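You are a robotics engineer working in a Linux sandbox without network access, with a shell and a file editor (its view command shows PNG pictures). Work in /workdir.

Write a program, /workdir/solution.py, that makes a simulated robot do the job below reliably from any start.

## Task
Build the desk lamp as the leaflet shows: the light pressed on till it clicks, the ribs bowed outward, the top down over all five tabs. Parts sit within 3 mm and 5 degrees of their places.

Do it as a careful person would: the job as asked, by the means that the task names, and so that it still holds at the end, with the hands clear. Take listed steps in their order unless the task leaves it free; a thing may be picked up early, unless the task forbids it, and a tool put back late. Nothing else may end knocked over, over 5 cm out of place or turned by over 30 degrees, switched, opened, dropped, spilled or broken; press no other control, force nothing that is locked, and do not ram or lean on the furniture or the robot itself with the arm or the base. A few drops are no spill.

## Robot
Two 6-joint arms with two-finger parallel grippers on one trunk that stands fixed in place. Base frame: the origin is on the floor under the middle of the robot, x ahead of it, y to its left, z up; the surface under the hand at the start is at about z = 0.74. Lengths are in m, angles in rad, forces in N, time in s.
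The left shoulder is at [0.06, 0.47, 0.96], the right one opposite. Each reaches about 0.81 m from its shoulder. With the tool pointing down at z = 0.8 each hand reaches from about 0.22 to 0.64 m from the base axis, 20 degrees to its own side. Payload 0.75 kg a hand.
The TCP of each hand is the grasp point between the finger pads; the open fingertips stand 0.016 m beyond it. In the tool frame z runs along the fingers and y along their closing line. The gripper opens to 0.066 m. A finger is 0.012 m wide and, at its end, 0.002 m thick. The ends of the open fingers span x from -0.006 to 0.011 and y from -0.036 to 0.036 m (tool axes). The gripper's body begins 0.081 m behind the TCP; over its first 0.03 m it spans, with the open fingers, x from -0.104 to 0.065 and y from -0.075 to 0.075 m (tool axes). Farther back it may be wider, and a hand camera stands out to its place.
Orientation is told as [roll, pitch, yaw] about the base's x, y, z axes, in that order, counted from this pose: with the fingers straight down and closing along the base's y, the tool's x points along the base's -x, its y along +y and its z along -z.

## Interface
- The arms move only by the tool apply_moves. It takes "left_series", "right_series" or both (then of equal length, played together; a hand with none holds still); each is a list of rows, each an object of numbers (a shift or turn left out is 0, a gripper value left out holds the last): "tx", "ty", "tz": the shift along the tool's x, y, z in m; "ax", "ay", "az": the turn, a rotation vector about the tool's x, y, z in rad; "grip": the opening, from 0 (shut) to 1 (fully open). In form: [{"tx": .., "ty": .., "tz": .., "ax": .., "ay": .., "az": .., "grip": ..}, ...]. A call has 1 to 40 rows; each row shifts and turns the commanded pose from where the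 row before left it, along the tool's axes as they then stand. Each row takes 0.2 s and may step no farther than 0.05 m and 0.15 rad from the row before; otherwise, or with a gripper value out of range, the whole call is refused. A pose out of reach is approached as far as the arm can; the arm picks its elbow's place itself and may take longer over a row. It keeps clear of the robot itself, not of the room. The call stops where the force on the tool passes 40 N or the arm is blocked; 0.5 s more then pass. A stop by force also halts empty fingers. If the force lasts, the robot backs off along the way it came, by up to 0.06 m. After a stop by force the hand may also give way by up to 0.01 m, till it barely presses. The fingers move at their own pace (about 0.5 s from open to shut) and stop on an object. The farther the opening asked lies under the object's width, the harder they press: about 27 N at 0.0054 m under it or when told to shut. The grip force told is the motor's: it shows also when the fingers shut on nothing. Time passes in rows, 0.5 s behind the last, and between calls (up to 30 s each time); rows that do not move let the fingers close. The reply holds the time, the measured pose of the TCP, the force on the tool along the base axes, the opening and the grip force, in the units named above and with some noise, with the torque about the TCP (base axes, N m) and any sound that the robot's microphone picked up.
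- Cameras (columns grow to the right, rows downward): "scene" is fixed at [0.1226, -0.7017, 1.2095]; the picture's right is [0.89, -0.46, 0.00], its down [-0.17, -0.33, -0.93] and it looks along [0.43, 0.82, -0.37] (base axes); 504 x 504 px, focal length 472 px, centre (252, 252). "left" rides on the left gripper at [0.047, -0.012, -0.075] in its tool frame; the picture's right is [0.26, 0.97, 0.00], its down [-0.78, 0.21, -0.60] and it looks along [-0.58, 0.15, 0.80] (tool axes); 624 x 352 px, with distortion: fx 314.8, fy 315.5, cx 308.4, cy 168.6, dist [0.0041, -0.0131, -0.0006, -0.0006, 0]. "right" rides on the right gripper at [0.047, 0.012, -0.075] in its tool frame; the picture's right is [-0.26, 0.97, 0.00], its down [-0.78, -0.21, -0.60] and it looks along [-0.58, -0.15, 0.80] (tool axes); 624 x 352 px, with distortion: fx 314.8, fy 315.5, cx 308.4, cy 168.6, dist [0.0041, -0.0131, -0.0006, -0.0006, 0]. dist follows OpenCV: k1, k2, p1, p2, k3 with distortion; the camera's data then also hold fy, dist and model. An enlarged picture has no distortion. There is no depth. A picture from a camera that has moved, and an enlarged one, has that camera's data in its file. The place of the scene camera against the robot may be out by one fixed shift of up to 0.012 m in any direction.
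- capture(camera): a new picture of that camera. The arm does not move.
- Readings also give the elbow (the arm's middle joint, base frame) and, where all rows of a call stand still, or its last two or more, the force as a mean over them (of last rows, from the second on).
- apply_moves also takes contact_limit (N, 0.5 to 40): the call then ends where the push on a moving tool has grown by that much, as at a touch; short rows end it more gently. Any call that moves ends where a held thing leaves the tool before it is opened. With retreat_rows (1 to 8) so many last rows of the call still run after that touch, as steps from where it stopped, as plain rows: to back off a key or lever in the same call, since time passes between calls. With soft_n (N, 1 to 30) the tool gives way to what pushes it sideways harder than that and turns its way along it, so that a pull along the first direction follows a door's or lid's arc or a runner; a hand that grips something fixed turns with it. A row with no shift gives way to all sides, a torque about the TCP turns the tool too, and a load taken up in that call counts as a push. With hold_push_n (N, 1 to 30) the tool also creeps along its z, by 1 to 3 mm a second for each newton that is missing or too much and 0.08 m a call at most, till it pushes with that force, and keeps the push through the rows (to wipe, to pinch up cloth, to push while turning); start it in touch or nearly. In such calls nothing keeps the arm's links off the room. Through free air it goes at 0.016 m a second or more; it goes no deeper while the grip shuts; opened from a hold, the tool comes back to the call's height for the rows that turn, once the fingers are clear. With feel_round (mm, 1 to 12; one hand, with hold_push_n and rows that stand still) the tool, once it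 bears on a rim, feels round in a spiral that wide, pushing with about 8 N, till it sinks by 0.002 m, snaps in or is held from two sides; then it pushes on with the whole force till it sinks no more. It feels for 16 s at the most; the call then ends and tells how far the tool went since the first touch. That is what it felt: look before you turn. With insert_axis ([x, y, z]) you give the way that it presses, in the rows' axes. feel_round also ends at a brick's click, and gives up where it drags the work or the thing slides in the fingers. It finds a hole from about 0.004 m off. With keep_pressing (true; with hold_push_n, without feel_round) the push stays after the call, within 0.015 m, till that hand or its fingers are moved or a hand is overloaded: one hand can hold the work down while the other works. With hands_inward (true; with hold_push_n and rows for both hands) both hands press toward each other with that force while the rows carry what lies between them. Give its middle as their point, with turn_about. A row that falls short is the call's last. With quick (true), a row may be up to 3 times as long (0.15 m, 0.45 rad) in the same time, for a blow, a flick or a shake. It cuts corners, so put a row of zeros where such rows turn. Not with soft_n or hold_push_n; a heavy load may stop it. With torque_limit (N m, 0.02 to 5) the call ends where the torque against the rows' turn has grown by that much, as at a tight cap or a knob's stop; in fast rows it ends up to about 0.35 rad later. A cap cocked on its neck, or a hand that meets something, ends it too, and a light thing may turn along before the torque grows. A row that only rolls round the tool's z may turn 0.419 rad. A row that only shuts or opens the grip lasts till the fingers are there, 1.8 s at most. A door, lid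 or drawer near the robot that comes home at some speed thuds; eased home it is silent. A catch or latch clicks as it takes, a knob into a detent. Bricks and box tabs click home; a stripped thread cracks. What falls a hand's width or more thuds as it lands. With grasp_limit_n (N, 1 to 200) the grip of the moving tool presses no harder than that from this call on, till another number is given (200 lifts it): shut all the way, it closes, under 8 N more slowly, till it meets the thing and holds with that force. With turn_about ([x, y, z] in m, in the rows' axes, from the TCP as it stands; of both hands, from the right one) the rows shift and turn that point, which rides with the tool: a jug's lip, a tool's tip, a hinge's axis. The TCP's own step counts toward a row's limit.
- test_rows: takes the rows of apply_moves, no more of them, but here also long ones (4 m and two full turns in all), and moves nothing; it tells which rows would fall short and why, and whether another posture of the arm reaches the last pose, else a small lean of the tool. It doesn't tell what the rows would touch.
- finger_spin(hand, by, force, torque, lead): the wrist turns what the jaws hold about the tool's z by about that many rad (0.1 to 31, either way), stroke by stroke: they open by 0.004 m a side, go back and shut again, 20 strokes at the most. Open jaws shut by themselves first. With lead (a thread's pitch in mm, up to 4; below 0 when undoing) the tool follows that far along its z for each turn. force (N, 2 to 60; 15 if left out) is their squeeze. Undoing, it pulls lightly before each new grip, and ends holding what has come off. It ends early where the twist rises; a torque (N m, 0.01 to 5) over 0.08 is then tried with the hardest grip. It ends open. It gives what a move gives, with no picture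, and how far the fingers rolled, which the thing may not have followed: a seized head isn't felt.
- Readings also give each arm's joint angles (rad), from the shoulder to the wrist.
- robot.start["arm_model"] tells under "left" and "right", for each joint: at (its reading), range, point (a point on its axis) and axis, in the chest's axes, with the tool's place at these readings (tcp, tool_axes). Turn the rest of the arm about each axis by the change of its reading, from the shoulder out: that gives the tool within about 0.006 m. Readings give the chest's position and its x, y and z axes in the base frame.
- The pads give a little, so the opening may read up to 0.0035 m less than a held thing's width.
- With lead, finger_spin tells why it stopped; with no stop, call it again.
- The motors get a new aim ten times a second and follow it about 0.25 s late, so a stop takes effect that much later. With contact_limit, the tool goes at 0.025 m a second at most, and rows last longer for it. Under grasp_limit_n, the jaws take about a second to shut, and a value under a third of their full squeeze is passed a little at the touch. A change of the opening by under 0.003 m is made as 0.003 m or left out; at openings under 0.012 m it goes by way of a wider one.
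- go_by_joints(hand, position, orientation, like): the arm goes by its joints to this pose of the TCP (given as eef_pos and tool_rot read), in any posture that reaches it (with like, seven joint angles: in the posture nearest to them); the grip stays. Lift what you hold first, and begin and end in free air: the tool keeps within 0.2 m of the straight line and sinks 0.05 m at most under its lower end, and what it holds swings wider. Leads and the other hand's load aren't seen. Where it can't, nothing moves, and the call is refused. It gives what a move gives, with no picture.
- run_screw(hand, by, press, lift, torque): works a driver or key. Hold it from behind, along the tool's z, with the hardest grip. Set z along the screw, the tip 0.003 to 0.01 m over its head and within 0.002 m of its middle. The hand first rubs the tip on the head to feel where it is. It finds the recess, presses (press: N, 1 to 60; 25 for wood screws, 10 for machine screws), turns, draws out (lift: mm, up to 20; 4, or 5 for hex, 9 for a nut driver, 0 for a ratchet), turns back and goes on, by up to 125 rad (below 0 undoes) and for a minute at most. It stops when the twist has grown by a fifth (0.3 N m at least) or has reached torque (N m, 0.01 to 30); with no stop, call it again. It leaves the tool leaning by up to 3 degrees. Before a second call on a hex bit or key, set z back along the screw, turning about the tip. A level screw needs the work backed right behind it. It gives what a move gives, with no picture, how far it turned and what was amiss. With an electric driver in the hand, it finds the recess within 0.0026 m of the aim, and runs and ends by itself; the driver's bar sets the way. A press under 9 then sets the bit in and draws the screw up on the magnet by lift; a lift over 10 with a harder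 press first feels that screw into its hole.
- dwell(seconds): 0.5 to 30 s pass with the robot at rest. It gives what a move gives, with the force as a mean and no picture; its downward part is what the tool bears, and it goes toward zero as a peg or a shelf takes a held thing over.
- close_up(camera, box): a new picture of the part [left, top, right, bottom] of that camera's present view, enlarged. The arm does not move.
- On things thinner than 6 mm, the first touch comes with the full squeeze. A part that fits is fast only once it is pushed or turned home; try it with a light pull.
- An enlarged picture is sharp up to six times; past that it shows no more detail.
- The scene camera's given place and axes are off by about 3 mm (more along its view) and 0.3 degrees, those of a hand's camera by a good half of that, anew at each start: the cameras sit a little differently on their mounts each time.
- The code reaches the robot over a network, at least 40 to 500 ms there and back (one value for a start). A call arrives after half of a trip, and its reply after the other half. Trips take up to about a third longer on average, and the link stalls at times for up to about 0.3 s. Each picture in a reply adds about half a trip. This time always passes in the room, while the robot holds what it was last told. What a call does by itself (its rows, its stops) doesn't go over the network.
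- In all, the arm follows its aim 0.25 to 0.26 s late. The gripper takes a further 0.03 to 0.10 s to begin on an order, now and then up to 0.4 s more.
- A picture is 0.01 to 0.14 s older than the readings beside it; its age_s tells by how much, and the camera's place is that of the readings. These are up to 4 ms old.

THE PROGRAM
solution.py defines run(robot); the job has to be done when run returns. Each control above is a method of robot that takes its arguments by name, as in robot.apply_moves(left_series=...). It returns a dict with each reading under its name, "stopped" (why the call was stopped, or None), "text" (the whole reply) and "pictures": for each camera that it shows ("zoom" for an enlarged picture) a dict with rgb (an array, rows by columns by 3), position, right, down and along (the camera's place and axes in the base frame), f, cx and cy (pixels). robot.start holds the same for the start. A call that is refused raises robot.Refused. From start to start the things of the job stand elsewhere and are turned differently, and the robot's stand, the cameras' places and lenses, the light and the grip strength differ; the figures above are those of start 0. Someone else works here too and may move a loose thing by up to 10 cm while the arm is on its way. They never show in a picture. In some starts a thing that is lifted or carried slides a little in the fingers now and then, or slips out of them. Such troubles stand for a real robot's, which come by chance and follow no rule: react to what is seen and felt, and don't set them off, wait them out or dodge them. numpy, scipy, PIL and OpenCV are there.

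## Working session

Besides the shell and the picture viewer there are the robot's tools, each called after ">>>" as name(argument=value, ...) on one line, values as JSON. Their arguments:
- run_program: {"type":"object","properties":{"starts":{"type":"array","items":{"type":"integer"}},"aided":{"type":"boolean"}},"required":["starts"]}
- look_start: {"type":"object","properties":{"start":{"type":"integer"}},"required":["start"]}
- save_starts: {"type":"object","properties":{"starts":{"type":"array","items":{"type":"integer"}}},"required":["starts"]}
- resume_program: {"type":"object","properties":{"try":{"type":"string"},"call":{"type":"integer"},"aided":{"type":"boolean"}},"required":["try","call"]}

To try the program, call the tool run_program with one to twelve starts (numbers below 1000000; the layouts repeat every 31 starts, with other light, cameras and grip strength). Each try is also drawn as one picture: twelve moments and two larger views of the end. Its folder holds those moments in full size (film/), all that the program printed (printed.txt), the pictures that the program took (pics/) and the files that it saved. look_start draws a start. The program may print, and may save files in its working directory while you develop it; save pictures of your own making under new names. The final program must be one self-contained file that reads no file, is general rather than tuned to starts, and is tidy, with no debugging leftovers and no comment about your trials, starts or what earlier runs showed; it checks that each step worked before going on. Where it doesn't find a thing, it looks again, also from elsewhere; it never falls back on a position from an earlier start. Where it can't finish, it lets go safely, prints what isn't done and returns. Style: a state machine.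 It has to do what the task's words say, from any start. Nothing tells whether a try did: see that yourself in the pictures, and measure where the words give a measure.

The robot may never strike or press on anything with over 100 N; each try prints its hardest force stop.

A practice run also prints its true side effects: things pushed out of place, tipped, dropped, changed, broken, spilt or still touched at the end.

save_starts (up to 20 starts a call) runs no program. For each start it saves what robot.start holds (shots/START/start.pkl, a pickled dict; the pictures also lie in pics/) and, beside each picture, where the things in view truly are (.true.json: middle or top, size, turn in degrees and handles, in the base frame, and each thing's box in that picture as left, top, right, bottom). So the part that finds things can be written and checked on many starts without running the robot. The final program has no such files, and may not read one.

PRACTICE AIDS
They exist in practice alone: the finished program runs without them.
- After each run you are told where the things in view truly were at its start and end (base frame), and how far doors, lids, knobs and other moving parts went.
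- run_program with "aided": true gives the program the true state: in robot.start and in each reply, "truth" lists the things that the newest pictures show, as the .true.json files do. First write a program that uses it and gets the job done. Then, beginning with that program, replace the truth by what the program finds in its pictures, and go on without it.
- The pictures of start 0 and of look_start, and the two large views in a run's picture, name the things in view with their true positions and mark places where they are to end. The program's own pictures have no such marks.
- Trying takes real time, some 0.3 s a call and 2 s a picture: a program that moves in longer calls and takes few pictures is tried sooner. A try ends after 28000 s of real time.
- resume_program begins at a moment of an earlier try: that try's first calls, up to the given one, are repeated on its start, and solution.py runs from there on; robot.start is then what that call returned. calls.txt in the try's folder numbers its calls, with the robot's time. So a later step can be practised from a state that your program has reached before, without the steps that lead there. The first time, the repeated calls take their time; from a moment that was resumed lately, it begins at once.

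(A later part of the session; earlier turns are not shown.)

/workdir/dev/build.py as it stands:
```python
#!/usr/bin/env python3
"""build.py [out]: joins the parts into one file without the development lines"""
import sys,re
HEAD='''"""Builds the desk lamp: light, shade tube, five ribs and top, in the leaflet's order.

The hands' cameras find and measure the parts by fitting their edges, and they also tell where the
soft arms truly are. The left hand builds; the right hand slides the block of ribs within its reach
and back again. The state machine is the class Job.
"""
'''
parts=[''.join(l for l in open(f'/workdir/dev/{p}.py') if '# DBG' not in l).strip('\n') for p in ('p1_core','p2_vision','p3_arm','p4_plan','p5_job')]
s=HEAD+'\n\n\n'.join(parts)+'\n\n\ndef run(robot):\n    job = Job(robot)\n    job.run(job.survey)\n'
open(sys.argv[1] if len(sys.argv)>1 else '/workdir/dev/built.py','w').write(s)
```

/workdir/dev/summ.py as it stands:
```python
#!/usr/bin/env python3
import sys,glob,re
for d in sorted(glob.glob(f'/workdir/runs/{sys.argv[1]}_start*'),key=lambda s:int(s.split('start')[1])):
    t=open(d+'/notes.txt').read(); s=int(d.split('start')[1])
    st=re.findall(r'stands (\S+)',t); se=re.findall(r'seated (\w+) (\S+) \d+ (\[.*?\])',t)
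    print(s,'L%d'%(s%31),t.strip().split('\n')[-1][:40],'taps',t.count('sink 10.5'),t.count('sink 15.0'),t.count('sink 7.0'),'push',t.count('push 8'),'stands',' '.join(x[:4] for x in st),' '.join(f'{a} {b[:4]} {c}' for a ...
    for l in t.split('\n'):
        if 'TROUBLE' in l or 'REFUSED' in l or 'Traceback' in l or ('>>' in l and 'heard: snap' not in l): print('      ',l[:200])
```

>>> run_program(starts=[112,113,114,115,116,117,118,119,120,121,122,123])

```text
start 112: the program ran to its end; ended at 809 s after 488 calls; force stops 0; side effects: none; picture: runs/068_start112/film.png
truly, at the start (base frame, m): lamp base middle [0.564, 0.117, 0.756], turned 93.0 degrees; shade tube middle [0.383, -0.034, 0.795], turned 88.0 degrees; plywood rib middle [0.424, -0.115, 0.816], turned 144.0 degrees; plywood rib middle [0.397, -0.153, 0.816], turned 144.0 degrees; plywood rib middle [0.37, -0.19, 0.816], turned 144.0 degrees; plywood rib middle [0.343, -0.227, 0.816], turned 144.0 degrees; plywood rib middle [0.316, -0.264, 0.816], turned 144.0 degrees; lamp top middle [0.447, 0.367, 0.753], turned 58.0 degrees; puck light middle [0.594, 0.312, 0.753], turned 105.0 degrees; slotted block middle [0.375, -0.194, 0.75], turned -126.0 degrees
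truly, at the end (base frame, m): lamp base middle [0.395, 0.22, 0.756], turned 89.0 degrees; shade tube middle [0.395, 0.22, 0.82], turned 110.0 degrees; plywood rib middle [0.35, 0.189, 0.82], turned -145.0 degrees; plywood rib middle [0.351, 0.254, 0.82], turned 143.0 degrees; plywood rib middle [0.413, 0.272, 0.82], turned 71.0 degrees; plywood rib middle [0.45, 0.219, 0.82], turned -1.0 degrees; lamp top middle [0.395, 0.221, 0.892], turned -55.0 degrees; slotted block middle [0.373, -0.19, 0.75], turned -125.0 degrees
take_part: the light is not where it was
The lamp is built.

start 113: the program ran to its end; ended at 1341 s after 679 calls; force stops 0; side effects: none; picture: runs/068_start113/film.png
truly, at the start (base frame, m): lamp base middle [0.625, 0.103, 0.756], turned 11.0 degrees; shade tube middle [0.53, 0.429, 0.795], turned -60.0 degrees; plywood rib middle [0.409, 0.09, 0.816], turned -177.0 degrees; plywood rib middle [0.411, 0.044, 0.816], turned -177.0 degrees; plywood rib middle [0.413, -0.002, 0.816], turned -177.0 degrees; plywood rib middle [0.415, -0.048, 0.816], turned -177.0 degrees; plywood rib middle [0.417, -0.094, 0.816], turned -177.0 degrees; lamp top middle [0.384, 0.337, 0.753], turned -10.0 degrees; puck light middle [0.394, 0.224, 0.753], turned 0.0 degrees; slotted block middle [0.42, -0.002, 0.75], turned -87.0 degrees
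truly, at the end (base frame, m): lamp base middle [0.483, 0.296, 0.756], turned 17.0 degrees; shade tube middle [0.483, 0.296, 0.82], turned -78.0 degrees; plywood rib middle [0.5, 0.244, 0.82], turned -73.0 degrees; plywood rib middle [0.439, 0.265, 0.82], turned -145.0 degrees; plywood rib middle [0.44, 0.329, 0.82], turned 143.0 degrees; plywood rib middle [0.501, 0.348, 0.82], turned 71.0 degrees; plywood rib middle [0.538, 0.296, 0.82], turned -1.0 degrees; lamp top middle [0.484, 0.297, 0.892], turned -55.0 degrees
set_round: the left arm fell short: stopped in row 6 (left hand): the held thing left the tool; the commanded pose is now the measured one
The lamp is built.

start 114: the program ran to its end; ended at 700 s after 430 calls; force stops 0; side effects: none; picture: runs/068_start114/film.png
truly, at the start (base frame, m): lamp base middle [0.485, -0.008, 0.756], turned -93.0 degrees; shade tube middle [0.241, 0.079, 0.795], turned -14.0 degrees; plywood rib middle [0.613, -0.158, 0.816], turned 148.0 degrees; plywood rib middle [0.589, -0.197, 0.816], turned 148.0 degrees; plywood rib middle [0.564, -0.236, 0.816], turned 148.0 degrees; plywood rib middle [0.54, -0.275, 0.816], turned 148.0 degrees; plywood rib middle [0.515, -0.314, 0.816], turned 148.0 degrees; lamp top middle [0.51, 0.174, 0.753], turned 52.0 degrees; puck light middle [0.349, 0.329, 0.753], turned -135.0 degrees; slotted block middle [0.57, -0.239, 0.75], turned -122.0 degrees
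truly, at the end (base frame, m): lamp base middle [0.306, 0.138, 0.756], turned -73.0 degrees; shade tube middle [0.306, 0.138, 0.82], turned -2.0 degrees; plywood rib middle [0.305, 0.083, 0.82], turned -91.0 degrees; plywood rib middle [0.357, 0.12, 0.82], turned -19.0 degrees; lamp top middle [0.306, 0.138, 0.892], turned -1.0 degrees; slotted block middle [0.568, -0.237, 0.75], turned -122.0 degrees
The lamp is built.

start 115: the program ran to its end; ended at 924 s after 560 calls; force stops 0; side effects: none; picture: runs/068_start115/film.png
truly, at the start (base frame, m): lamp base middle [0.417, 0.066, 0.756], turned 82.0 degrees; shade tube middle [0.606, 0.067, 0.795], turned 0.0 degrees; plywood rib middle [0.455, -0.093, 0.816], turned 159.0 degrees; plywood rib middle [0.438, -0.135, 0.816], turned 159.0 degrees; plywood rib middle [0.421, -0.178, 0.816], turned 159.0 degrees; plywood rib middle [0.404, -0.221, 0.816], turned 159.0 degrees; plywood rib middle [0.387, -0.264, 0.816], turned 159.0 degrees; lamp top middle [0.353, 0.364, 0.753], turned 128.0 degrees; puck light middle [0.49, 0.194, 0.753], turned -93.0 degrees; slotted block middle [0.427, -0.181, 0.75], turned -111.0 degrees
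truly, at the end (base frame, m): lamp base middle [0.462, 0.254, 0.756], turned 80.0 degrees; shade tube middle [0.462, 0.254, 0.82], turned 7.0 degrees; plywood rib middle [0.47, 0.2, 0.82], turned -82.0 degrees; plywood rib middle [0.413, 0.23, 0.82], turned -154.0 degrees; plywood rib middle [0.424, 0.293, 0.82], turned 134.0 degrees; plywood rib middle [0.488, 0.303, 0.82], turned 62.0 degrees; plywood rib middle [0.517, 0.245, 0.82], turned -10.0 degrees; lamp top middle [0.463, 0.254, 0.892], turned 80.0 degrees; slotted block middle [0.424, -0.17, 0.75], turned -110.0 degrees
take_part: the top is not where it was
The lamp is built.

start 116: the program ran to its end; ended at 696 s after 395 calls; force stops 0; side effects: none; picture: runs/068_start116/film.png
truly, at the start (base frame, m): lamp base middle [0.602, 0.19, 0.756], turned -25.0 degrees; shade tube middle [0.437, 0.103, 0.795], turned -126.0 degrees; plywood rib middle [0.375, -0.005, 0.816], turned 174.0 degrees; plywood rib middle [0.37, -0.051, 0.816], turned 174.0 degrees; plywood rib middle [0.366, -0.096, 0.816], turned 174.0 degrees; plywood rib middle [0.361, -0.142, 0.816], turned 174.0 degrees; plywood rib middle [0.356, -0.188, 0.816], turned 174.0 degrees; lamp top middle [0.574, 0.455, 0.753], turned -78.0 degrees; puck light middle [0.429, 0.32, 0.753], turned 146.0 degrees; slotted block middle [0.372, -0.097, 0.75], turned -96.0 degrees
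truly, at the end (base frame, m): lamp base middle [0.447, 0.272, 0.756], turned -32.0 degrees; shade tube middle [0.447, 0.273, 0.82], turned -108.0 degrees; plywood rib middle [0.482, 0.23, 0.82], turned -50.0 degrees; plywood rib middle [0.417, 0.226, 0.82], turned -122.0 degrees; plywood rib middle [0.394, 0.286, 0.82], turned 166.0 degrees; plywood rib middle [0.443, 0.327, 0.82], turned 94.0 degrees; plywood rib middle [0.497, 0.293, 0.82], turned 22.0 degrees; lamp top middle [0.447, 0.273, 0.892], turned -176.0 degrees
The lamp is built.

start 117: the program ran to its end; ended at 927 s after 558 calls; force stops 0; side effects: none; picture: runs/068_start117/film.png
truly, at the start (base frame, m): lamp base middle [0.371, 0.072, 0.756], turned 165.0 degrees; shade tube middle [0.519, -0.102, 0.795], turned 162.0 degrees; plywood rib middle [0.375, -0.214, 0.816], turned -144.0 degrees; plywood rib middle [0.402, -0.251, 0.816], turned -144.0 degrees; plywood rib middle [0.429, -0.288, 0.816], turned -144.0 degrees; plywood rib middle [0.457, -0.325, 0.816], turned -144.0 degrees; plywood rib middle [0.484, -0.362, 0.816], turned -144.0 degrees; lamp top middle [0.364, 0.283, 0.753], turned 30.0 degrees; puck light middle [0.336, -0.097, 0.753], turned 62.0 degrees; slotted block middle [0.435, -0.284, 0.75], turned -54.0 degrees
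truly, at the end (base frame, m): lamp base middle [0.418, 0.244, 0.756], turned 157.0 degrees; shade tube middle [0.419, 0.243, 0.82], turned -180.0 degrees; plywood rib middle [0.431, 0.191, 0.82], turned -77.0 degrees; plywood rib middle [0.371, 0.216, 0.82], turned -149.0 degrees; plywood rib middle [0.377, 0.28, 0.82], turned 139.0 degrees; plywood rib middle [0.44, 0.295, 0.82], turned 67.0 degrees; plywood rib middle [0.473, 0.239, 0.82], turned -5.0 degrees; lamp top middle [0.419, 0.244, 0.892], turned -59.0 degrees; slotted block middle [0.434, -0.284, 0.75], turned -54.0 degrees
set_round: the left arm fell short: stopped in row 7 (left hand): the held thing left the tool; the commanded pose is now the measured one
The lamp is built.

start 118: the program ran to its end; ended at 881 s after 515 calls; force stops 0; side effects: none; picture: runs/068_start118/film.png
truly, at the start (base frame, m): lamp base middle [0.342, 0.073, 0.756], turned 152.0 degrees; shade tube middle [0.551, 0.265, 0.795], turned 142.0 degrees; plywood rib middle [0.456, -0.076, 0.816], turned 156.0 degrees; plywood rib middle [0.437, -0.118, 0.816], turned 156.0 degrees; plywood rib middle [0.418, -0.16, 0.816], turned 156.0 degrees; plywood rib middle [0.399, -0.202, 0.816], turned 156.0 degrees; plywood rib middle [0.381, -0.244, 0.816], turned 156.0 degrees; lamp top middle [0.542, 0.451, 0.753], turned 98.0 degrees; puck light middle [0.55, -0.009, 0.753], turned 102.0 degrees; slotted block middle [0.425, -0.163, 0.75], turned -114.0 degrees
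truly, at the end (base frame, m): lamp base middle [0.418, 0.285, 0.756], turned 154.0 degrees; shade tube middle [0.418, 0.285, 0.82], turned 138.0 degrees; plywood rib middle [0.428, 0.231, 0.82], turned -80.0 degrees; plywood rib middle [0.37, 0.259, 0.82], turned -152.0 degrees; plywood rib middle [0.379, 0.323, 0.82], turned 136.0 degrees; plywood rib middle [0.443, 0.334, 0.82], turned 64.0 degrees; plywood rib middle [0.473, 0.277, 0.82], turned -8.0 degrees; lamp top middle [0.419, 0.285, 0.892], turned 10.0 degrees; slotted block middle [0.428, -0.164, 0.75], turned -115.0 degrees
take_part: the light is not where it was
take_part: the light is not where it was
The lamp is built.

start 119: the program ran to its end; ended at 870 s after 466 calls; force stops 0; side effects: none; picture: runs/068_start119/film.png
truly, at the start (base frame, m): lamp base middle [0.439, 0.013, 0.756], turned 27.0 degrees; shade tube middle [0.632, 0.048, 0.795], turned 13.0 degrees; plywood rib middle [0.358, -0.155, 0.816], turned -153.0 degrees; plywood rib middle [0.379, -0.195, 0.816], turned -153.0 degrees; plywood rib middle [0.4, -0.236, 0.816], turned -153.0 degrees; plywood rib middle [0.421, -0.277, 0.816], turned -153.0 degrees; plywood rib middle [0.443, -0.318, 0.816], turned -153.0 degrees; lamp top middle [0.582, 0.348, 0.753], turned 113.0 degrees; puck light middle [0.629, 0.212, 0.753], turned -111.0 degrees; slotted block middle [0.406, -0.233, 0.75], turned -63.0 degrees
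truly, at the end (base frame, m): lamp base middle [0.414, 0.248, 0.756], turned 25.0 degrees; shade tube middle [0.415, 0.248, 0.82], turned 18.0 degrees; plywood rib middle [0.438, 0.198, 0.82], turned -65.0 degrees; plywood rib middle [0.374, 0.21, 0.82], turned -137.0 degrees; plywood rib middle [0.425, 0.302, 0.82], turned 79.0 degrees; plywood rib middle [0.469, 0.255, 0.82], turned 7.0 degrees; lamp top middle [0.415, 0.248, 0.892], turned 97.0 degrees; slotted block middle [0.402, -0.227, 0.75], turned -62.0 degrees
The lamp is built.

start 120: the program ran to its end; ended at 766 s after 473 calls; force stops 0; side effects: none; picture: runs/068_start120/film.png
truly, at the start (base frame, m): lamp base middle [0.397, 0.013, 0.756], turned 154.0 degrees; shade tube middle [0.537, 0.056, 0.795], turned 90.0 degrees; plywood rib middle [0.53, -0.178, 0.816], turned 150.0 degrees; plywood rib middle [0.507, -0.218, 0.816], turned 150.0 degrees; plywood rib middle [0.484, -0.258, 0.816], turned 150.0 degrees; plywood rib middle [0.462, -0.298, 0.816], turned 150.0 degrees; plywood rib middle [0.439, -0.337, 0.816], turned 150.0 degrees; lamp top middle [0.581, 0.353, 0.753], turned -171.0 degrees; puck light middle [0.574, 0.146, 0.753], turned -128.0 degrees; slotted block middle [0.49, -0.261, 0.75], turned -120.0 degrees
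truly, at the end (base frame, m): lamp base middle [0.312, 0.183, 0.756], turned 147.0 degrees; shade tube middle [0.312, 0.182, 0.82], turned 82.0 degrees; plywood rib middle [0.315, 0.128, 0.82], turned -87.0 degrees; plywood rib middle [0.261, 0.163, 0.82], turned -159.0 degrees; plywood rib middle [0.277, 0.225, 0.82], turned 129.0 degrees; plywood rib middle [0.342, 0.229, 0.82], turned 57.0 degrees; plywood rib middle [0.365, 0.169, 0.82], turned -15.0 degrees; lamp top middle [0.312, 0.183, 0.892], turned -141.0 degrees; slotted block middle [0.487, -0.256, 0.75], turned -120.0 degrees
place_base: the base is not where it was
The lamp is built.

start 121: the program ran to its end; ended at 769 s after 391 calls; force stops 0; side effects: none; picture: runs/068_start121/film.png
truly, at the start (base frame, m): lamp base middle [0.536, 0.16, 0.756], turned 80.0 degrees; shade tube middle [0.562, 0.328, 0.795], turned -163.0 degrees; plywood rib middle [0.483, 0.002, 0.816], turned 173.0 degrees; plywood rib middle [0.478, -0.044, 0.816], turned 173.0 degrees; plywood rib middle [0.472, -0.09, 0.816], turned 173.0 degrees; plywood rib middle [0.467, -0.135, 0.816], turned 173.0 degrees; plywood rib middle [0.462, -0.181, 0.816], turned 173.0 degrees; lamp top middle [0.541, 0.484, 0.753], turned -114.0 degrees; puck light middle [0.313, 0.176, 0.753], turned 172.0 degrees; slotted block middle [0.479, -0.091, 0.75], turned -97.0 degrees
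truly, at the end (base frame, m): lamp base middle [0.397, 0.333, 0.756], turned 85.0 degrees; shade tube middle [0.398, 0.333, 0.82], turned -146.0 degrees; plywood rib middle [0.41, 0.28, 0.82], turned -77.0 degrees; plywood rib middle [0.351, 0.305, 0.82], turned -149.0 degrees; plywood rib middle [0.356, 0.369, 0.82], turned 139.0 degrees; plywood rib middle [0.419, 0.384, 0.82], turned 67.0 degrees; plywood rib middle [0.452, 0.329, 0.82], turned -5.0 degrees; lamp top middle [0.398, 0.333, 0.892], turned 157.0 degrees
The lamp is built.

start 122: the program ran to its end; ended at 831 s after 406 calls; force stops 0; side effects: none; picture: runs/068_start122/film.png
truly, at the start (base frame, m): lamp base middle [0.526, 0.155, 0.756], turned -110.0 degrees; shade tube middle [0.286, 0.254, 0.795], turned 75.0 degrees; plywood rib middle [0.381, -0.004, 0.816], turned -178.0 degrees; plywood rib middle [0.383, -0.05, 0.816], turned -178.0 degrees; plywood rib middle [0.385, -0.096, 0.816], turned -178.0 degrees; plywood rib middle [0.387, -0.142, 0.816], turned -178.0 degrees; plywood rib middle [0.389, -0.188, 0.816], turned -178.0 degrees; lamp top middle [0.471, 0.37, 0.753], turned -87.0 degrees; puck light middle [0.351, 0.079, 0.753], turned 168.0 degrees; slotted block middle [0.392, -0.096, 0.75], turned -88.0 degrees; leaflet middle [0.791, 0.129, 0.873], turned -87.0 degrees
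truly, at the end (base frame, m): lamp base middle [0.439, 0.223, 0.756], turned -112.0 degrees; shade tube middle [0.44, 0.223, 0.82], turned 86.0 degrees; plywood rib middle [0.468, 0.177, 0.82], turned -58.0 degrees; plywood rib middle [0.404, 0.181, 0.82], turned -130.0 degrees; plywood rib middle [0.389, 0.244, 0.82], turned 157.0 degrees; plywood rib middle [0.444, 0.278, 0.82], turned 86.0 degrees; plywood rib middle [0.493, 0.236, 0.82], turned 14.0 degrees; lamp top middle [0.439, 0.223, 0.892], turned 176.0 degrees
The lamp is built.

start 123: the program ran to its end; ended at 731 s after 426 calls; force stops 0; side effects: none; picture: runs/068_start123/film.png
truly, at the start (base frame, m): lamp base middle [0.409, 0.266, 0.756], turned 90.0 degrees; shade tube middle [0.549, 0.186, 0.795], turned -28.0 degrees; plywood rib middle [0.476, -0.022, 0.816], turned 160.0 degrees; plywood rib middle [0.461, -0.065, 0.816], turned 160.0 degrees; plywood rib middle [0.445, -0.108, 0.816], turned 160.0 degrees; plywood rib middle [0.43, -0.152, 0.816], turned 160.0 degrees; plywood rib middle [0.415, -0.195, 0.816], turned 160.0 degrees; lamp top middle [0.546, 0.503, 0.753], turned 128.0 degrees; puck light middle [0.365, 0.059, 0.753], turned -165.0 degrees; slotted block middle [0.452, -0.111, 0.75], turned -110.0 degrees
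truly, at the end (base frame, m): lamp base middle [0.432, 0.298, 0.756], turned 92.0 degrees; shade tube middle [0.432, 0.298, 0.82], turned -22.0 degrees; plywood rib middle [0.45, 0.247, 0.82], turned -70.0 degrees; plywood rib middle [0.389, 0.265, 0.82], turned -142.0 degrees; plywood rib middle [0.386, 0.329, 0.82], turned 146.0 degrees; plywood rib middle [0.447, 0.351, 0.82], turned 74.0 degrees; plywood rib middle [0.487, 0.3, 0.82], turned 2.0 degrees; lamp top middle [0.432, 0.298, 0.892], turned 20.0 degrees
press_light: the left arm fell short: stopped in row 7 (left hand): the held thing left the tool; the commanded pose is now the measured one
The lamp is built.
```

```bash
cd /workdir/dev; ./summ.py 068; cat cfg.json; wc -l p*.py; ls /workdir/runs | tail -15
```

```text
112 L19 486|803 == finish real 1111 taps 6 1 1 push 1 stands 0.89 0.91 0.88 0.78 0.86 tube 0.93 [0.36 -0.25 1.42] top 0.85 [0.09 0.13 -0.57]
       118|180 !! TROUBLE take_part the light is not where it was
113 L20 677|1334 == finish real 1614 taps 7 1 1 push 1 stands 0.91 0.95 0.92 0.93 0.95 tube 0.93 [-0.32 -0.26 1.24] top 0.85 [0.38 1.19 -0.66]
       607|1212   >> stopped in row 6 (left hand): the held thing left the tool; the commanded pose is now the measured one | 
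       607|1212 !! TROUBLE set_round the left arm fell short: stopped in row 6 (left hand): the held thing left the tool; the commanded pose is now the measured one
114 L21 428|694 == finish real 1005 taps 7 1 1 push 1 stands 0.85 0.91 0.93 0.93 0.94 tube 0.92 [0.09 -0.26 0.98] top 0.81 [1.26 0.19 -0.69]
115 L22 558|918 == finish real 1244 taps 7 1 1 push 1 stands 0.93 0.89 0.92 0.86 0.92 tube 0.93 [-0.04 -0.44 0.76] top 0.83 [0.22 -0.34 -1.15]
       487|816 !! TROUBLE take_part the top is not where it was
116 L23 393|691 == finish real 971 taps 5 1 1 push 1 stands 0.84 0.87 0.80 0.75 0.79 tube 0.95 [0.24 -0.09 1.43] top 0.85 [0.42 -0.48 -1.20]
117 L24 556|922 == finish real 1350 taps 16 1 1 push 1 stands 0.94 0.98 0.91 0.95 0.95 tube 0.94 [0.32 -0.09 1.08] top 0.89 [0.46 0.24 -0.50]
       485|819   >> stopped in row 7 (left hand): the held thing left the tool; the commanded pose is now the measured one | heard: thud
       485|819 !! TROUBLE set_round the left arm fell short: stopped in row 7 (left hand): the held thing left the tool; the commanded pose is now the measured one
118 L25 513|874 == finish real 1240 taps 5 1 1 push 1 stands 0.93 0.96 0.96 0.97 0.94 tube 0.90 [0.08 0.30 0.71] top 0.94 [0.53 -0.11 -0.61]
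       93|149 !! TROUBLE take_part the light is not where it was
       157|260 !! TROUBLE take_part the light is not where it was
119 L26 464|864 == finish real 1180 taps 11 1 1 push 1 stands 0.97 0.95 0.90 0.92 0.96 tube 0.95 [-0.32 0.20 1.19] top 0.90 [0.53 -0.51 -0.97]
120 L27 471|760 == finish real 1094 taps 7 1 1 push 1 stands 0.84 0.86 0.79 0.82 0.74 tube 0.93 [0.51 -0.59 1.23] top 0.79 [0.92 0.22 -1.20]
       56|83 !! TROUBLE place_base the base is not where it was
121 L28 389|763 == finish real 1052 taps 8 1 1 push 1 stands 0.87 0.93 0.84 0.85 0.84 tube 0.91 [0.45 -0.24 0.74] top 0.90 [0.34 -0.06 -1.17]
122 L29 404|824 == finish real 1070 taps 6 1 1 push 1 stands 0.96 0.93 0.92 0.94 0.92 tube 0.95 [0.19 0.03 0.95] top 0.91 [0.66 0.34 -0.94]
123 L30 424|725 == finish real 1038 taps 7 1 1 push 1 stands 0.95 0.94 0.89 0.89 0.93 tube 0.91 [0.62 -0.17 1.07] top 0.88 [0.41 -0.05 -0.95]
       95|151   >> stopped in row 7 (left hand): the held thing left the tool; the commanded pose is now the measured one | 
       95|151 !! TROUBLE press_light the left arm fell short: stopped in row 7 (left hand): the held thing left the tool; the commanded pose is now the measured one
{"resume": {}}   199 p1_core.py
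   425 p2_old.py
   438 p2_vision.py
   296 p3_arm.py
   226 p4_plan.py
   829 p5_job.py
  2413 total
065_start96
066_start96
067_start101
068_start112
068_start113
068_start114
068_start115
068_start116
068_start117
068_start118
068_start119
068_start120
068_start121
068_start122
068_start123
```

```bash
cd /workdir/dev; ./build.py; sed -n 1,330p built.py
```

```text
"""Builds the desk lamp: light, shade tube, five ribs and top, in the leaflet's order.

The hands' cameras find and measure the parts by fitting their edges, and they also tell where the
soft arms truly are. The left hand builds; the right hand slides the block of ribs within its reach
and back again. The state machine is the class Job.
"""
from itertools import chain, product

import cv2
import numpy as np
from scipy import ndimage
from scipy.optimize import least_squares
from scipy.spatial.transform import Rotation

MM = 0.001
DEG = np.pi / 180
UP = np.array([0.0, 0.0, 1.0])
DOWNWARD = np.diag([-1.0, 1.0, -1.0])
TABLE = 0.74


class Trouble(Exception):
    """A step did not work out; the state machine decides whether to try it again."""


# ---------------------------------------------------------------- poses

def rot(vector):
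    return cv2.Rodrigues(np.asarray(vector, float))[0]


def rot_x(a):
    c, s = np.cos(a), np.sin(a)
    return np.array([[1, 0, 0], [0, c, -s], [0, s, c]])


def rot_y(a):
    c, s = np.cos(a), np.sin(a)
    return np.array([[c, 0, s], [0, 1, 0], [-s, 0, c]])


def rot_z(a):
    c, s = np.cos(a), np.sin(a)
    return np.array([[c, -s, 0], [s, c, 0], [0, 0, 1]])


def rotvec(R):
    axis = np.array([R[2, 1] - R[1, 2], R[0, 2] - R[2, 0], R[1, 0] - R[0, 1]]) / 2
    cosine, sine = (np.trace(R) - 1) / 2, np.sqrt(axis @ axis)
    if cosine < -0.9:
        return Rotation.from_matrix(R).as_rotvec()
    return axis * (np.arctan2(sine, cosine) / sine if sine > 1e-9 else 1.0)


def pose(R=None, p=(0, 0, 0)):
    T = np.eye(4)
    if R is not None:
        T[:3, :3] = R
    T[:3, 3] = p
    return T


def flat_pose(x, y, z, yaw=0.0):
    return pose(rot_z(yaw), (x, y, z))


def inverse(T):
    return pose(T[:3, :3].T, -T[:3, :3].T @ T[:3, 3])


def carry(T, points):
    return np.asarray(points, float) @ T[:3, :3].T + T[:3, 3]


def motion(x):
    """The pose for a shift x[:3] and a rotation vector x[3:]."""
    return pose(rot(x[3:]), x[:3])


def difference(A, B):
    """Shift and rotation vector that lead from A to B, in A's axes."""
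    D = inverse(A) @ B
    return np.r_[D[:3, 3], rotvec(D[:3, :3])]


def shifted(T, by):
    return pose(T[:3, :3], T[:3, 3] + by)


def yaw_of(T):
    return np.arctan2(T[1, 0], T[0, 0])


def tilt_of(T):
    return np.arccos(np.clip(abs(T[2, 2]), 0, 1))


def wrap(angle, period=2 * np.pi):
    return (angle + period / 2) % period - period / 2


def norm(v):
    return np.linalg.norm(v, axis=-1)


def unit(v):
    return v / np.maximum(norm(v), 1e-12)[..., None]


def tool_axes(yaw, lean=0.0):
    """Fingers down with the camera looking along yaw; lean swings the fingers that way too."""
    return rot_z(yaw) @ rot_y(-lean) @ DOWNWARD


def between(A, B, step=0.02, turn=0.1):
    """Evenly spaced poses from A (left out) to B."""
    v, d = rotvec(A[:3, :3].T @ B[:3, :3]), B[:3, 3] - A[:3, 3]
    n = max(1, int(np.ceil(max(norm(d) / step, norm(v) / turn))))
    return [pose(A[:3, :3] @ rot(v * k / n), A[:3, 3] + d * k / n) for k in range(1, n + 1)]


def camera_pose(data):
    u, _, v = np.linalg.svd(np.c_[data["right"], data["down"], data["along"]])
    return pose(u @ v, data["position"])


# ---------------------------------------------------------------- arm geometry

SHOULDER = {"left": np.array([0.06, 0.47, 0.96]), "right": np.array([0.06, -0.47, 0.96])}
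JOINT_SIGNS = {"left": np.array([-1, 1, 1, -1, 1, -1]), "right": np.ones(6)}
UPPER_ARM = np.array([0.06, 0.0, 0.3])
FOREARM, HAND = 0.3, 0.2
WRIST_REACH = 0.595
JOINT_LOW = np.array([-3.0, -1.75, 0.1, -2.97, -1.75, -2.97])
JOINT_HIGH = np.array([3.0, 1.18, 3.0, 2.97, 2.14, 2.97])
HAND_CORNERS = np.array([(x, side * y, z) for x, y, z in ((65, 30, -80), (30, 76, -95), (-36, 76, -95), (-118, 22, -118))
                         for side in (-1, 1)]) * MM
BODY_FRONT, BODY_TOP = 0.185, 0.87      # the robot's own frame, behind the table


def forward(shoulder, q):
    upper = rot_z(q[0]) @ rot_y(q[1])
    fore = upper @ rot_y(q[2])
    hand = fore @ rot_z(q[3]) @ rot_y(q[4]) @ rot_z(q[5])
    return pose(hand, shoulder + upper @ UPPER_ARM + fore[:, 2] * FOREARM + hand[:, 2] * HAND)


def backward(shoulder, T, near=None):
    """Joint angles for a tool pose, elbow up; a wrist beyond reach gives the stretched arm.
    The wrist is bent downward, or else the way that comes nearer to the given angles."""
    w = T[:3, 3] - T[:3, 2] * HAND - shoulder
    length, kink = norm(UPPER_ARM), np.arctan2(UPPER_ARM[0], UPPER_ARM[2])
    bend = np.arccos(np.clip((w @ w - length ** 2 - FOREARM ** 2) / (2 * length * FOREARM), -1, 1))
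    rise = np.arctan2(FOREARM * np.sin(bend), length + FOREARM * np.cos(bend))
    q = [np.arctan2(w[1], w[0]), np.arctan2(np.hypot(w[0], w[1]), w[2]) - rise - kink, bend + kink]
    R = (rot_z(q[0]) @ rot_y(q[1] + q[2])).T @ T[:3, :3]
    q = np.array(q + [np.arctan2(R[1, 2], R[0, 2]), np.arccos(np.clip(R[2, 2], -1, 1)), np.arctan2(R[2, 1], -R[2, 0])])
    return flipped(q) if near is not None and np.cos(q[3] - near[3]) < 0 else q


def jacobian(shoulder, q, point):
    """How a point that rides with the tool shifts and turns for each joint's turn."""
    upper = rot_z(q[0]) @ rot_y(q[1])
    fore = upper @ rot_y(q[2])
    wrist = fore @ rot_z(q[3])
    axes = np.array([UP, upper[:, 1], upper[:, 1], fore[:, 2], wrist[:, 1], (wrist @ rot_y(q[4]))[:, 2]])
    elbow = shoulder + upper @ UPPER_ARM
    places = np.array([shoulder] * 2 + [elbow] + [elbow + fore[:, 2] * FOREARM] * 3)
    return np.c_[np.cross(axes, point - places), axes].T


def flipped(q):
    """The same tool pose with the wrist bent the other way."""
    return np.r_[q[:3], wrap(q[3] + np.pi), -q[4], wrap(q[5] + np.pi)]


def levers(q):
    """How far the weight beyond shoulder, elbow and wrist hangs out, as a measure of their load."""
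    upper = UPPER_ARM[0] * np.cos(q[1]) + UPPER_ARM[2] * np.sin(q[1])
    fore = FOREARM * np.sin(q[1] + q[2])
    hand = 0.4 * HAND * (np.sin(q[1] + q[2]) * np.cos(q[4]) + np.cos(q[1] + q[2]) * np.sin(q[4]) * np.cos(q[3]))
    return np.array([0.0, upper + 0.7 * (fore + hand), fore + hand, 0.0, hand, 0.0])


def reaches(side, *poses, spare=0.0, flip=False, bend=0.2):
    """Whether the arm can follow these poses, one close after the other, with its wrist bent one way."""
    q = None
    for T in poses:
        x, _, z = carry(T, HAND_CORNERS).T
        if ((x < BODY_FRONT + spare) & (z < BODY_TOP)).any():
            return False
        if norm(T[:3, 3] - T[:3, 2] * HAND - SHOULDER[side]) > WRIST_REACH - spare:
            return False
        before, q = q, backward(SHOULDER[side], T, q)
        if before is None and flip:
            q = flipped(q)
        jumps = before is not None and abs(q - before).max() > 1.0
        if jumps or abs(q[4]) < bend or (q < JOINT_LOW + 2 * spare).any() or (q > JOINT_HIGH - 2 * spare).any():
            return False
    return True


def bearing(side, point):
    """The direction from a shoulder to a point."""
    return np.arctan2(point[1] - SHOULDER[side][1], point[0] - SHOULDER[side][0])


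# ---------------------------------------------------------------- pictures

OTHER, MAT, WALNUT, PLYWOOD, ORANGE, YELLOW, WHITE, DARK, OUTSIDE = range(9)
REDNESS, YELLOWNESS, PALENESS = (1.0, -0.5, -0.5), (0.5, 0.5, -1.0), (0.3, -1.0, 0.7)
BLONDNESS = (-0.7, 1.5, -0.5)      # tells plywood from walnut and from the tube
DARKNESS = (-0.3, -0.3, -0.4)
USUAL_MAT = np.array([165.0, 180.0, 146.0])


def grow(mask, by):
    return cv2.distanceTransform((~mask).astype(np.uint8), cv2.DIST_L2, 3) <= by


def mat_colour(rgb):
    """The colour of the green mat, which serves as the grey card; None if little of it shows."""
    pixels = rgb[::3, ::3].reshape(-1, 3)
    green = (pixels[:, 1] > 1.02 * pixels[:, 0]) & (pixels[:, 1] > 1.1 * pixels[:, 2]) & (pixels[:, 1] > 90)
    return np.median(pixels[green], axis=0) if green.mean() > 0.15 else None


class View:
    """A picture with its camera's pose and its pixels sorted into colour classes."""

    def __init__(self, data, camera, mat):
        self.pose = camera
        self.focal = np.array([data["f"], data.get("fy", data["f"])])
        self.centre = np.array([data["cx"], data["cy"]])
        self.dist = data.get("dist", np.zeros(5))
        self.colour = (data["rgb"].astype(np.float32) + 4) / np.float32(mat + 4)
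        self.size = np.array(self.colour.shape[1::-1])
        smooth = cv2.GaussianBlur(self.colour, (0, 0), 1.0)
        u, v = np.log(smooth[..., 0] / smooth[..., 1]), np.log(smooth[..., 2] / smooth[..., 1])
        w, light = u + 0.45 * v, smooth.max(axis=2)
        self.labels = np.select(
            [(light < 0.34) & (u < 0.3), (abs(u - 0.02) < 0.09) & (abs(v) < 0.065), (v < -0.24) & (w < 0.09),
             (v < -0.78 * u) & (u > 0.38), (v < -0.55), w > 0.28, (u > 0.21) & (v < -0.12),
             (v > 0.05) & (u > 0.05) & (u < 0.22) & (light > 0.6)],
            [DARK, MAT, YELLOW, ORANGE, YELLOW, WALNUT, PLYWOOD, WHITE], OTHER).astype(np.uint8)
        thick = ~grow(self.labels != DARK, 0.02 * data["f"])
        self.hidden = grow(thick, 0.035 * data["f"]) & grow(self.labels == DARK, 0.008 * data["f"])

    def pixels(self, points):
        """Pixel places of points given in the camera's frame."""
        depth = np.maximum(points[..., 2], 1e-3)
        x, y = np.clip(points[..., 0] / depth, -3, 3), np.clip(points[..., 1] / depth, -3, 3)
        k1, k2, p1, p2, _ = self.dist
        r2 = np.minimum(x * x + y * y, 1.6)
        gain = 1 + r2 * (k1 + r2 * k2)
        bent = np.stack([x * gain + 2 * p1 * x * y + p2 * (r2 + 2 * x * x),
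                         y * gain + 2 * p2 * x * y + p1 * (r2 + 2 * y * y)], axis=-1)
        return bent * self.focal + self.centre

    def project(self, points):
        return self.pixels(carry(inverse(self.pose), points))

    def read(self, image, uv, outside):
        inside = ((uv >= 0) & (uv < self.size)).all(axis=-1)
        index = np.clip(uv, 0, self.size - 1).astype(int)
        return np.where(inside, image[index[..., 1], index[..., 0]], outside)

    def classes(self, points):
        return self.read(self.labels, self.project(points), OUTSIDE)

    def cover(self, bodies, margin=1.5 * MM):
        """The pixels behind the fingers and behind these convex bodies (sets of corner points)."""
        mask = self.hidden.astype(np.uint8)
        for corners in bodies:
            hull = cv2.convexHull(np.round(self.project(corners)).astype(np.int32))
            width = 2 * margin * self.focal[0] / norm(corners.mean(axis=0) - self.pose[:3, 3])
            cv2.fillConvexPoly(mask, hull, 1)
            cv2.polylines(mask, [hull], True, 1, int(width) + 1)
        return mask.astype(bool)


# ---------------------------------------------------------------- models of the parts

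def ring(radius, z=0.0, count=16):
    a = np.arange(count) * 2 * np.pi / count
    return np.c_[radius * np.cos(a), radius * np.sin(a), np.full(count, z)] * MM


def rectangle(x0, x1, y0, y1, z=0.0):
    return np.array([[x0, y0, z], [x1, y0, z], [x1, y1, z], [x0, y1, z]]) * MM


def along_outline(corners, spacing):
    """Points along a closed outline, with the direction of the side that each lies on."""
    points, tangents = [], []
    for a, b in zip(corners, np.roll(corners, -1, axis=0)):
        n = max(1, round(norm(b - a) / spacing))
        points += [a + (b - a) * (k + 0.5) / n for k in range(n)]
        tangents += [unit(b - a)] * n
    return np.array(points), np.array(tangents)


def edge_rows(points, tangents, one, other, channel, always=False):
    """Edge samples: place, direction, the normals of the two faces that meet, colour weights, and
    whether the edge shows always or only where it is part of the silhouette."""
    parts = [np.broadcast_to(x, points.shape) for x in (points, tangents, one, other, channel)]
    return np.c_[np.hstack(parts), np.full(len(points), float(always))]


def solid_edges(corners, depth, channel, spacing=3 * MM, bottom=True):
    """The edges of a flat outline (counter-clockwise) that is drawn down by depth."""
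    points, tangents = along_outline(corners, spacing)
    outward = np.cross(tangents, UP)
    rows = [edge_rows(points, tangents, outward, UP, channel)]
    if bottom:
        rows.append(edge_rows(points - UP * depth, tangents, outward, -UP, channel))
    sides = np.cross(unit(np.roll(corners, -1, axis=0) - corners), UP)
    for drop in np.arange(0.7 * spacing, depth - 0.5 * spacing, spacing):
        rows.append(edge_rows(corners - UP * drop, UP, sides, np.roll(sides, 1, axis=0), channel))
    return np.vstack(rows)


def turned_edges(profile, channel, count=48):
    """The rims of a round solid whose profile is given as radius and height, from the bottom up."""
    outward = unit(ring(1, 0, count))
    slopes = unit(np.diff(np.array(profile, float), axis=0))
    faces = [-UP] + [outward * up - UP * out for out, up in slopes] + [UP]
    return np.vstack([edge_rows(ring(radius, z, count), np.cross(UP, outward), below, above, channel)
                      for (radius, z), below, above in zip(profile, faces, faces[1:])])
```

```bash
cd /workdir/runs; cat 068_start118/notes.txt 2>/dev/null | head -80; ls 068_start118
```

```text
0|0 == survey real 0
14|14   spotted base 0.964 [348.0 75.6 765.0]
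17|18   sight left 1.000 0.973 253 d [-0.99 -0.89 -1.37] tilt 1.151 rise 0.164
20|21   sight left 1.000 0.978 221 d [4.2 -2.3 1.1] tilt 0.661 rise 1.692
24|27   sight left 1.000 0.960 217 d [-1.7 0.8 -0.8] tilt 0.663 rise 2.3
28|32   sight left 1.000 0.990 208 d [0.11 -1.20 0.51] tilt 0.109 rise 0.520
31|38   sight right 1.000 0.932 206 d [-3.0 -11.4 -5.6] tilt 3.5 rise 2.3
34|42   sight right 1.000 0.981 207 d [-0.09 0.26 -0.12] tilt 0.826 rise 1.898
38|48   sight right 1.000 0.916 196 d [-0.06 -1.32 0.06] tilt 0.158 rise 0.851
38|48   spotted block 0.856 [441.0 -168.0 760.0]
38|48   spotted light 0.979 [550.0 -16.2 740.0]
38|48   spotted top 1.000 [549.0 447.0 746.0]
38|48   spotted tube 0.882 [579.9 252.7 768.0]
42|70   tube True (0.9166666666666666, 132)
42|70 == decide real 113
42|70 == place_base real 113
46|73   measure base 0.946 [0.99 0.99] 238 d [-18.5 -4.5 0.3] tilt 0.052
51|83    settle left [0.50 -1.06 -0.16] [0.00 -0.10 0.10] trim [0.0 1.4 -2.4 0.0 0.0 0.0]
52|83   measure base 0.518 [0.93 0.88] 127 d [-1.02 0.63 0.20] tilt 0.062
53|85   at grasp [-0.05 -0.23 0.32] [-0.14 -0.10 0.15]
54|86   gripped base 15.7 25.0
55|86   measure base 0.429 [0.86 0.78] 78 d [0.17 -0.45 0.30] tilt 0.106
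55|86   in hand base [2.2 -0.0 16.2]
56|92   slid [-10.7 1.8 -0.0] 15.7
57|94   slid [-1.01 0.78 0.05] 15.7
61|99 == decide real 150
61|99 == study_base real 150
65|104   sight left 1.000 0.969 252 d [1.08 -0.39 -0.13] tilt 0.109 rise 0.101
69|110   sight left 1.000 0.979 234 d [0.07 0.27 0.10] tilt 0.190 rise 0.297
73|116   sight left 1.000 0.992 235 d [-0.89 0.69 -0.03] tilt 0.310 rise 1.279
77|124   sight left 1.000 0.962 229 d [0.36 -0.31 0.02] tilt 0.393 rise 1.255
81|130   sight left 1.000 0.979 234 d [-0.55 0.19 -0.04] tilt 0.268 rise 0.742
81|130 == decide real 187
81|130 == take_part real 187
81|130   shift light left [455.0 100.0 740.0] (-0.3, 0.65)
86|137   measure light 1.000 [0.75 0.71] 55 d [-2.3 -1.6 1.1] tilt 0.262
91|147    settle left [-4.6 2.1 -3.2] [-0.25 -0.59 0.03] trim [0.0 4.2 -0.4 0.0 0.0 0.0]
92|149    settle left [1.21 0.44 -0.72] [0.22 0.47 0.11] trim [0.0 4.3 1.0 0.0 0.0 0.0]
93|149   measure light -1.000 [0.00] 0 d [0.00 0.00 0.00] tilt 0.000
93|149 !! TROUBLE take_part the light is not where it was
93|149 == recover real 210
99|157 == survey real 217
113|170   spotted base 1.000 [420.9 279.8 765.0]
116|174   sight left 1.000 0.969 252 d [0.32 0.08 -0.03] tilt 0.087 rise 0.141
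119|178   sight left 1.000 0.973 220 d [0.44 0.21 -0.10] tilt 0.077 rise 0.264
119|178   spotted block 0.855 [439.7 -167.2 760.0]
119|178   spotted light 0.979 [598.4 -86.8 740.0]
119|178   spotted top 1.000 [547.4 446.2 746.0]
119|178   spotted tube 0.912 [582.9 270.2 768.0]
122|198   tube True (0.9652777777777778, 139)
122|198 == decide real 283
122|198 == take_part real 283
126|208   measure block 0.813 [0.58 0.57] 344 d [0.3 0.5 1.7] tilt 0.182
126|208   posture 0.800 False
129|214   measure block 0.519 [0.79 0.80] 72 d [-0.60 -1.07 0.99] tilt 0.258
130|216    creep right [0.39 -1.22 0.28]
131|216   measure block 0.582 [0.77 0.78] 80 d [0.13 -0.12 0.70] tilt 0.347
132|218    creep right [-0.44 0.58 0.02]
133|218   measure block 0.571 [0.78 0.78] 77 d [-0.21 -0.06 1.15] tilt 0.259
134|221    creep right [1.48 -1.29 0.00]
135|222    creep right [-1.6 2.3 -0.1]
136|224    creep right [-0.0 -2.8 -0.1]
138|228   slid block [2.7 0.7 0.5] [0.09 0.04 0.39] 59.5
143|233   measure block 0.532 [0.81 0.83] 71 d [2.1 -0.2 0.8] tilt 0.167
143|233 == decide real 334
143|233 == take_part real 334
143|233   shift light right [405.0 100.0 740.0] (0.6, 0.8)
148|245   measure light 0.958 [0.78 0.77] 57 d [-2.6 -1.8 1.2] tilt 0.407
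153|256    settle right [-0.47 -0.33 -0.77] [-0.14 0.32 -0.32] trim [0.0 0.2 2.8 0.0 0.0 0.0]
154|256   measure light 0.729 [0.57 0.60] 45 d [-2.0 -0.7 1.4] tilt 0.288
155|258   at grasp [0.60 1.12 -0.09] [-0.02 0.24 -0.41]
156|260   gripped light 47.8 24.8
157|260   measure light -1.000 [0.47] 35 d [-1.6 -0.3 1.7] tilt 0.227
157|260 !! TROUBLE take_part the light is not where it was
157|260 == recover real 371
163|268 == survey real 380
176|281   spotted base 1.000 [420.4 278.6 765.0]
179|285   sight left 1.000 0.992 258 d [-0.06 -0.05 -0.10] tilt 0.035 rise 0.038
182|289   sight left 1.000 0.987 222 d [0.05 0.24 0.05] tilt 0.088 rise 0.150
182|289   spotted block 0.868 [420.2 -211.6 760.0]
calls.txt
ck_0000_survey.pkl
ck_0042_decide.pkl
ck_0042_place_base.pkl
ck_0061_decide.pkl
ck_0061_study_base.pkl
ck_0081_decide.pkl
ck_0081_take_part.pkl
ck_0093_recover.pkl
ck_0099_survey.pkl
ck_0122_decide.pkl
ck_0122_take_part.pkl
ck_0143_decide.pkl
ck_0143_take_part.pkl
ck_0157_recover.pkl
ck_0163_survey.pkl
ck_0185_decide.pkl
ck_0185_take_part.pkl
ck_0206_decide.pkl
ck_0206_take_part.pkl
ck_0226_decide.pkl
ck_0226_take_part.pkl
ck_0242_press_light.pkl
ck_0257_decide.pkl
ck_0257_take_part.pkl
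ck_0270_set_round.pkl
ck_0283_check_seated.pkl
ck_0287_decide.pkl
ck_0287_fetch_block.pkl
ck_0309_decide.pkl
ck_0309_take_rib.pkl
ck_0327_set_rib.pkl
ck_0342_decide.pkl
ck_0342_take_rib.pkl
ck_0358_set_rib.pkl
ck_0373_decide.pkl
ck_0373_take_rib.pkl
ck_0389_set_rib.pkl
ck_0403_decide.pkl
ck_0403_take_rib.pkl
ck_0418_set_rib.pkl
ck_0432_decide.pkl
ck_0432_take_rib.pkl
ck_0447_set_rib.pkl
ck_0462_decide.pkl
ck_0462_take_part.pkl
ck_0477_set_round.pkl
ck_0490_check_seated.pkl
ck_0492_decide.pkl
ck_0492_return_block.pkl
ck_0513_decide.pkl
ck_0513_finish.pkl
film
film.png
log.pkl
notes.txt
ov
pics
printed.txt
solution.py
```

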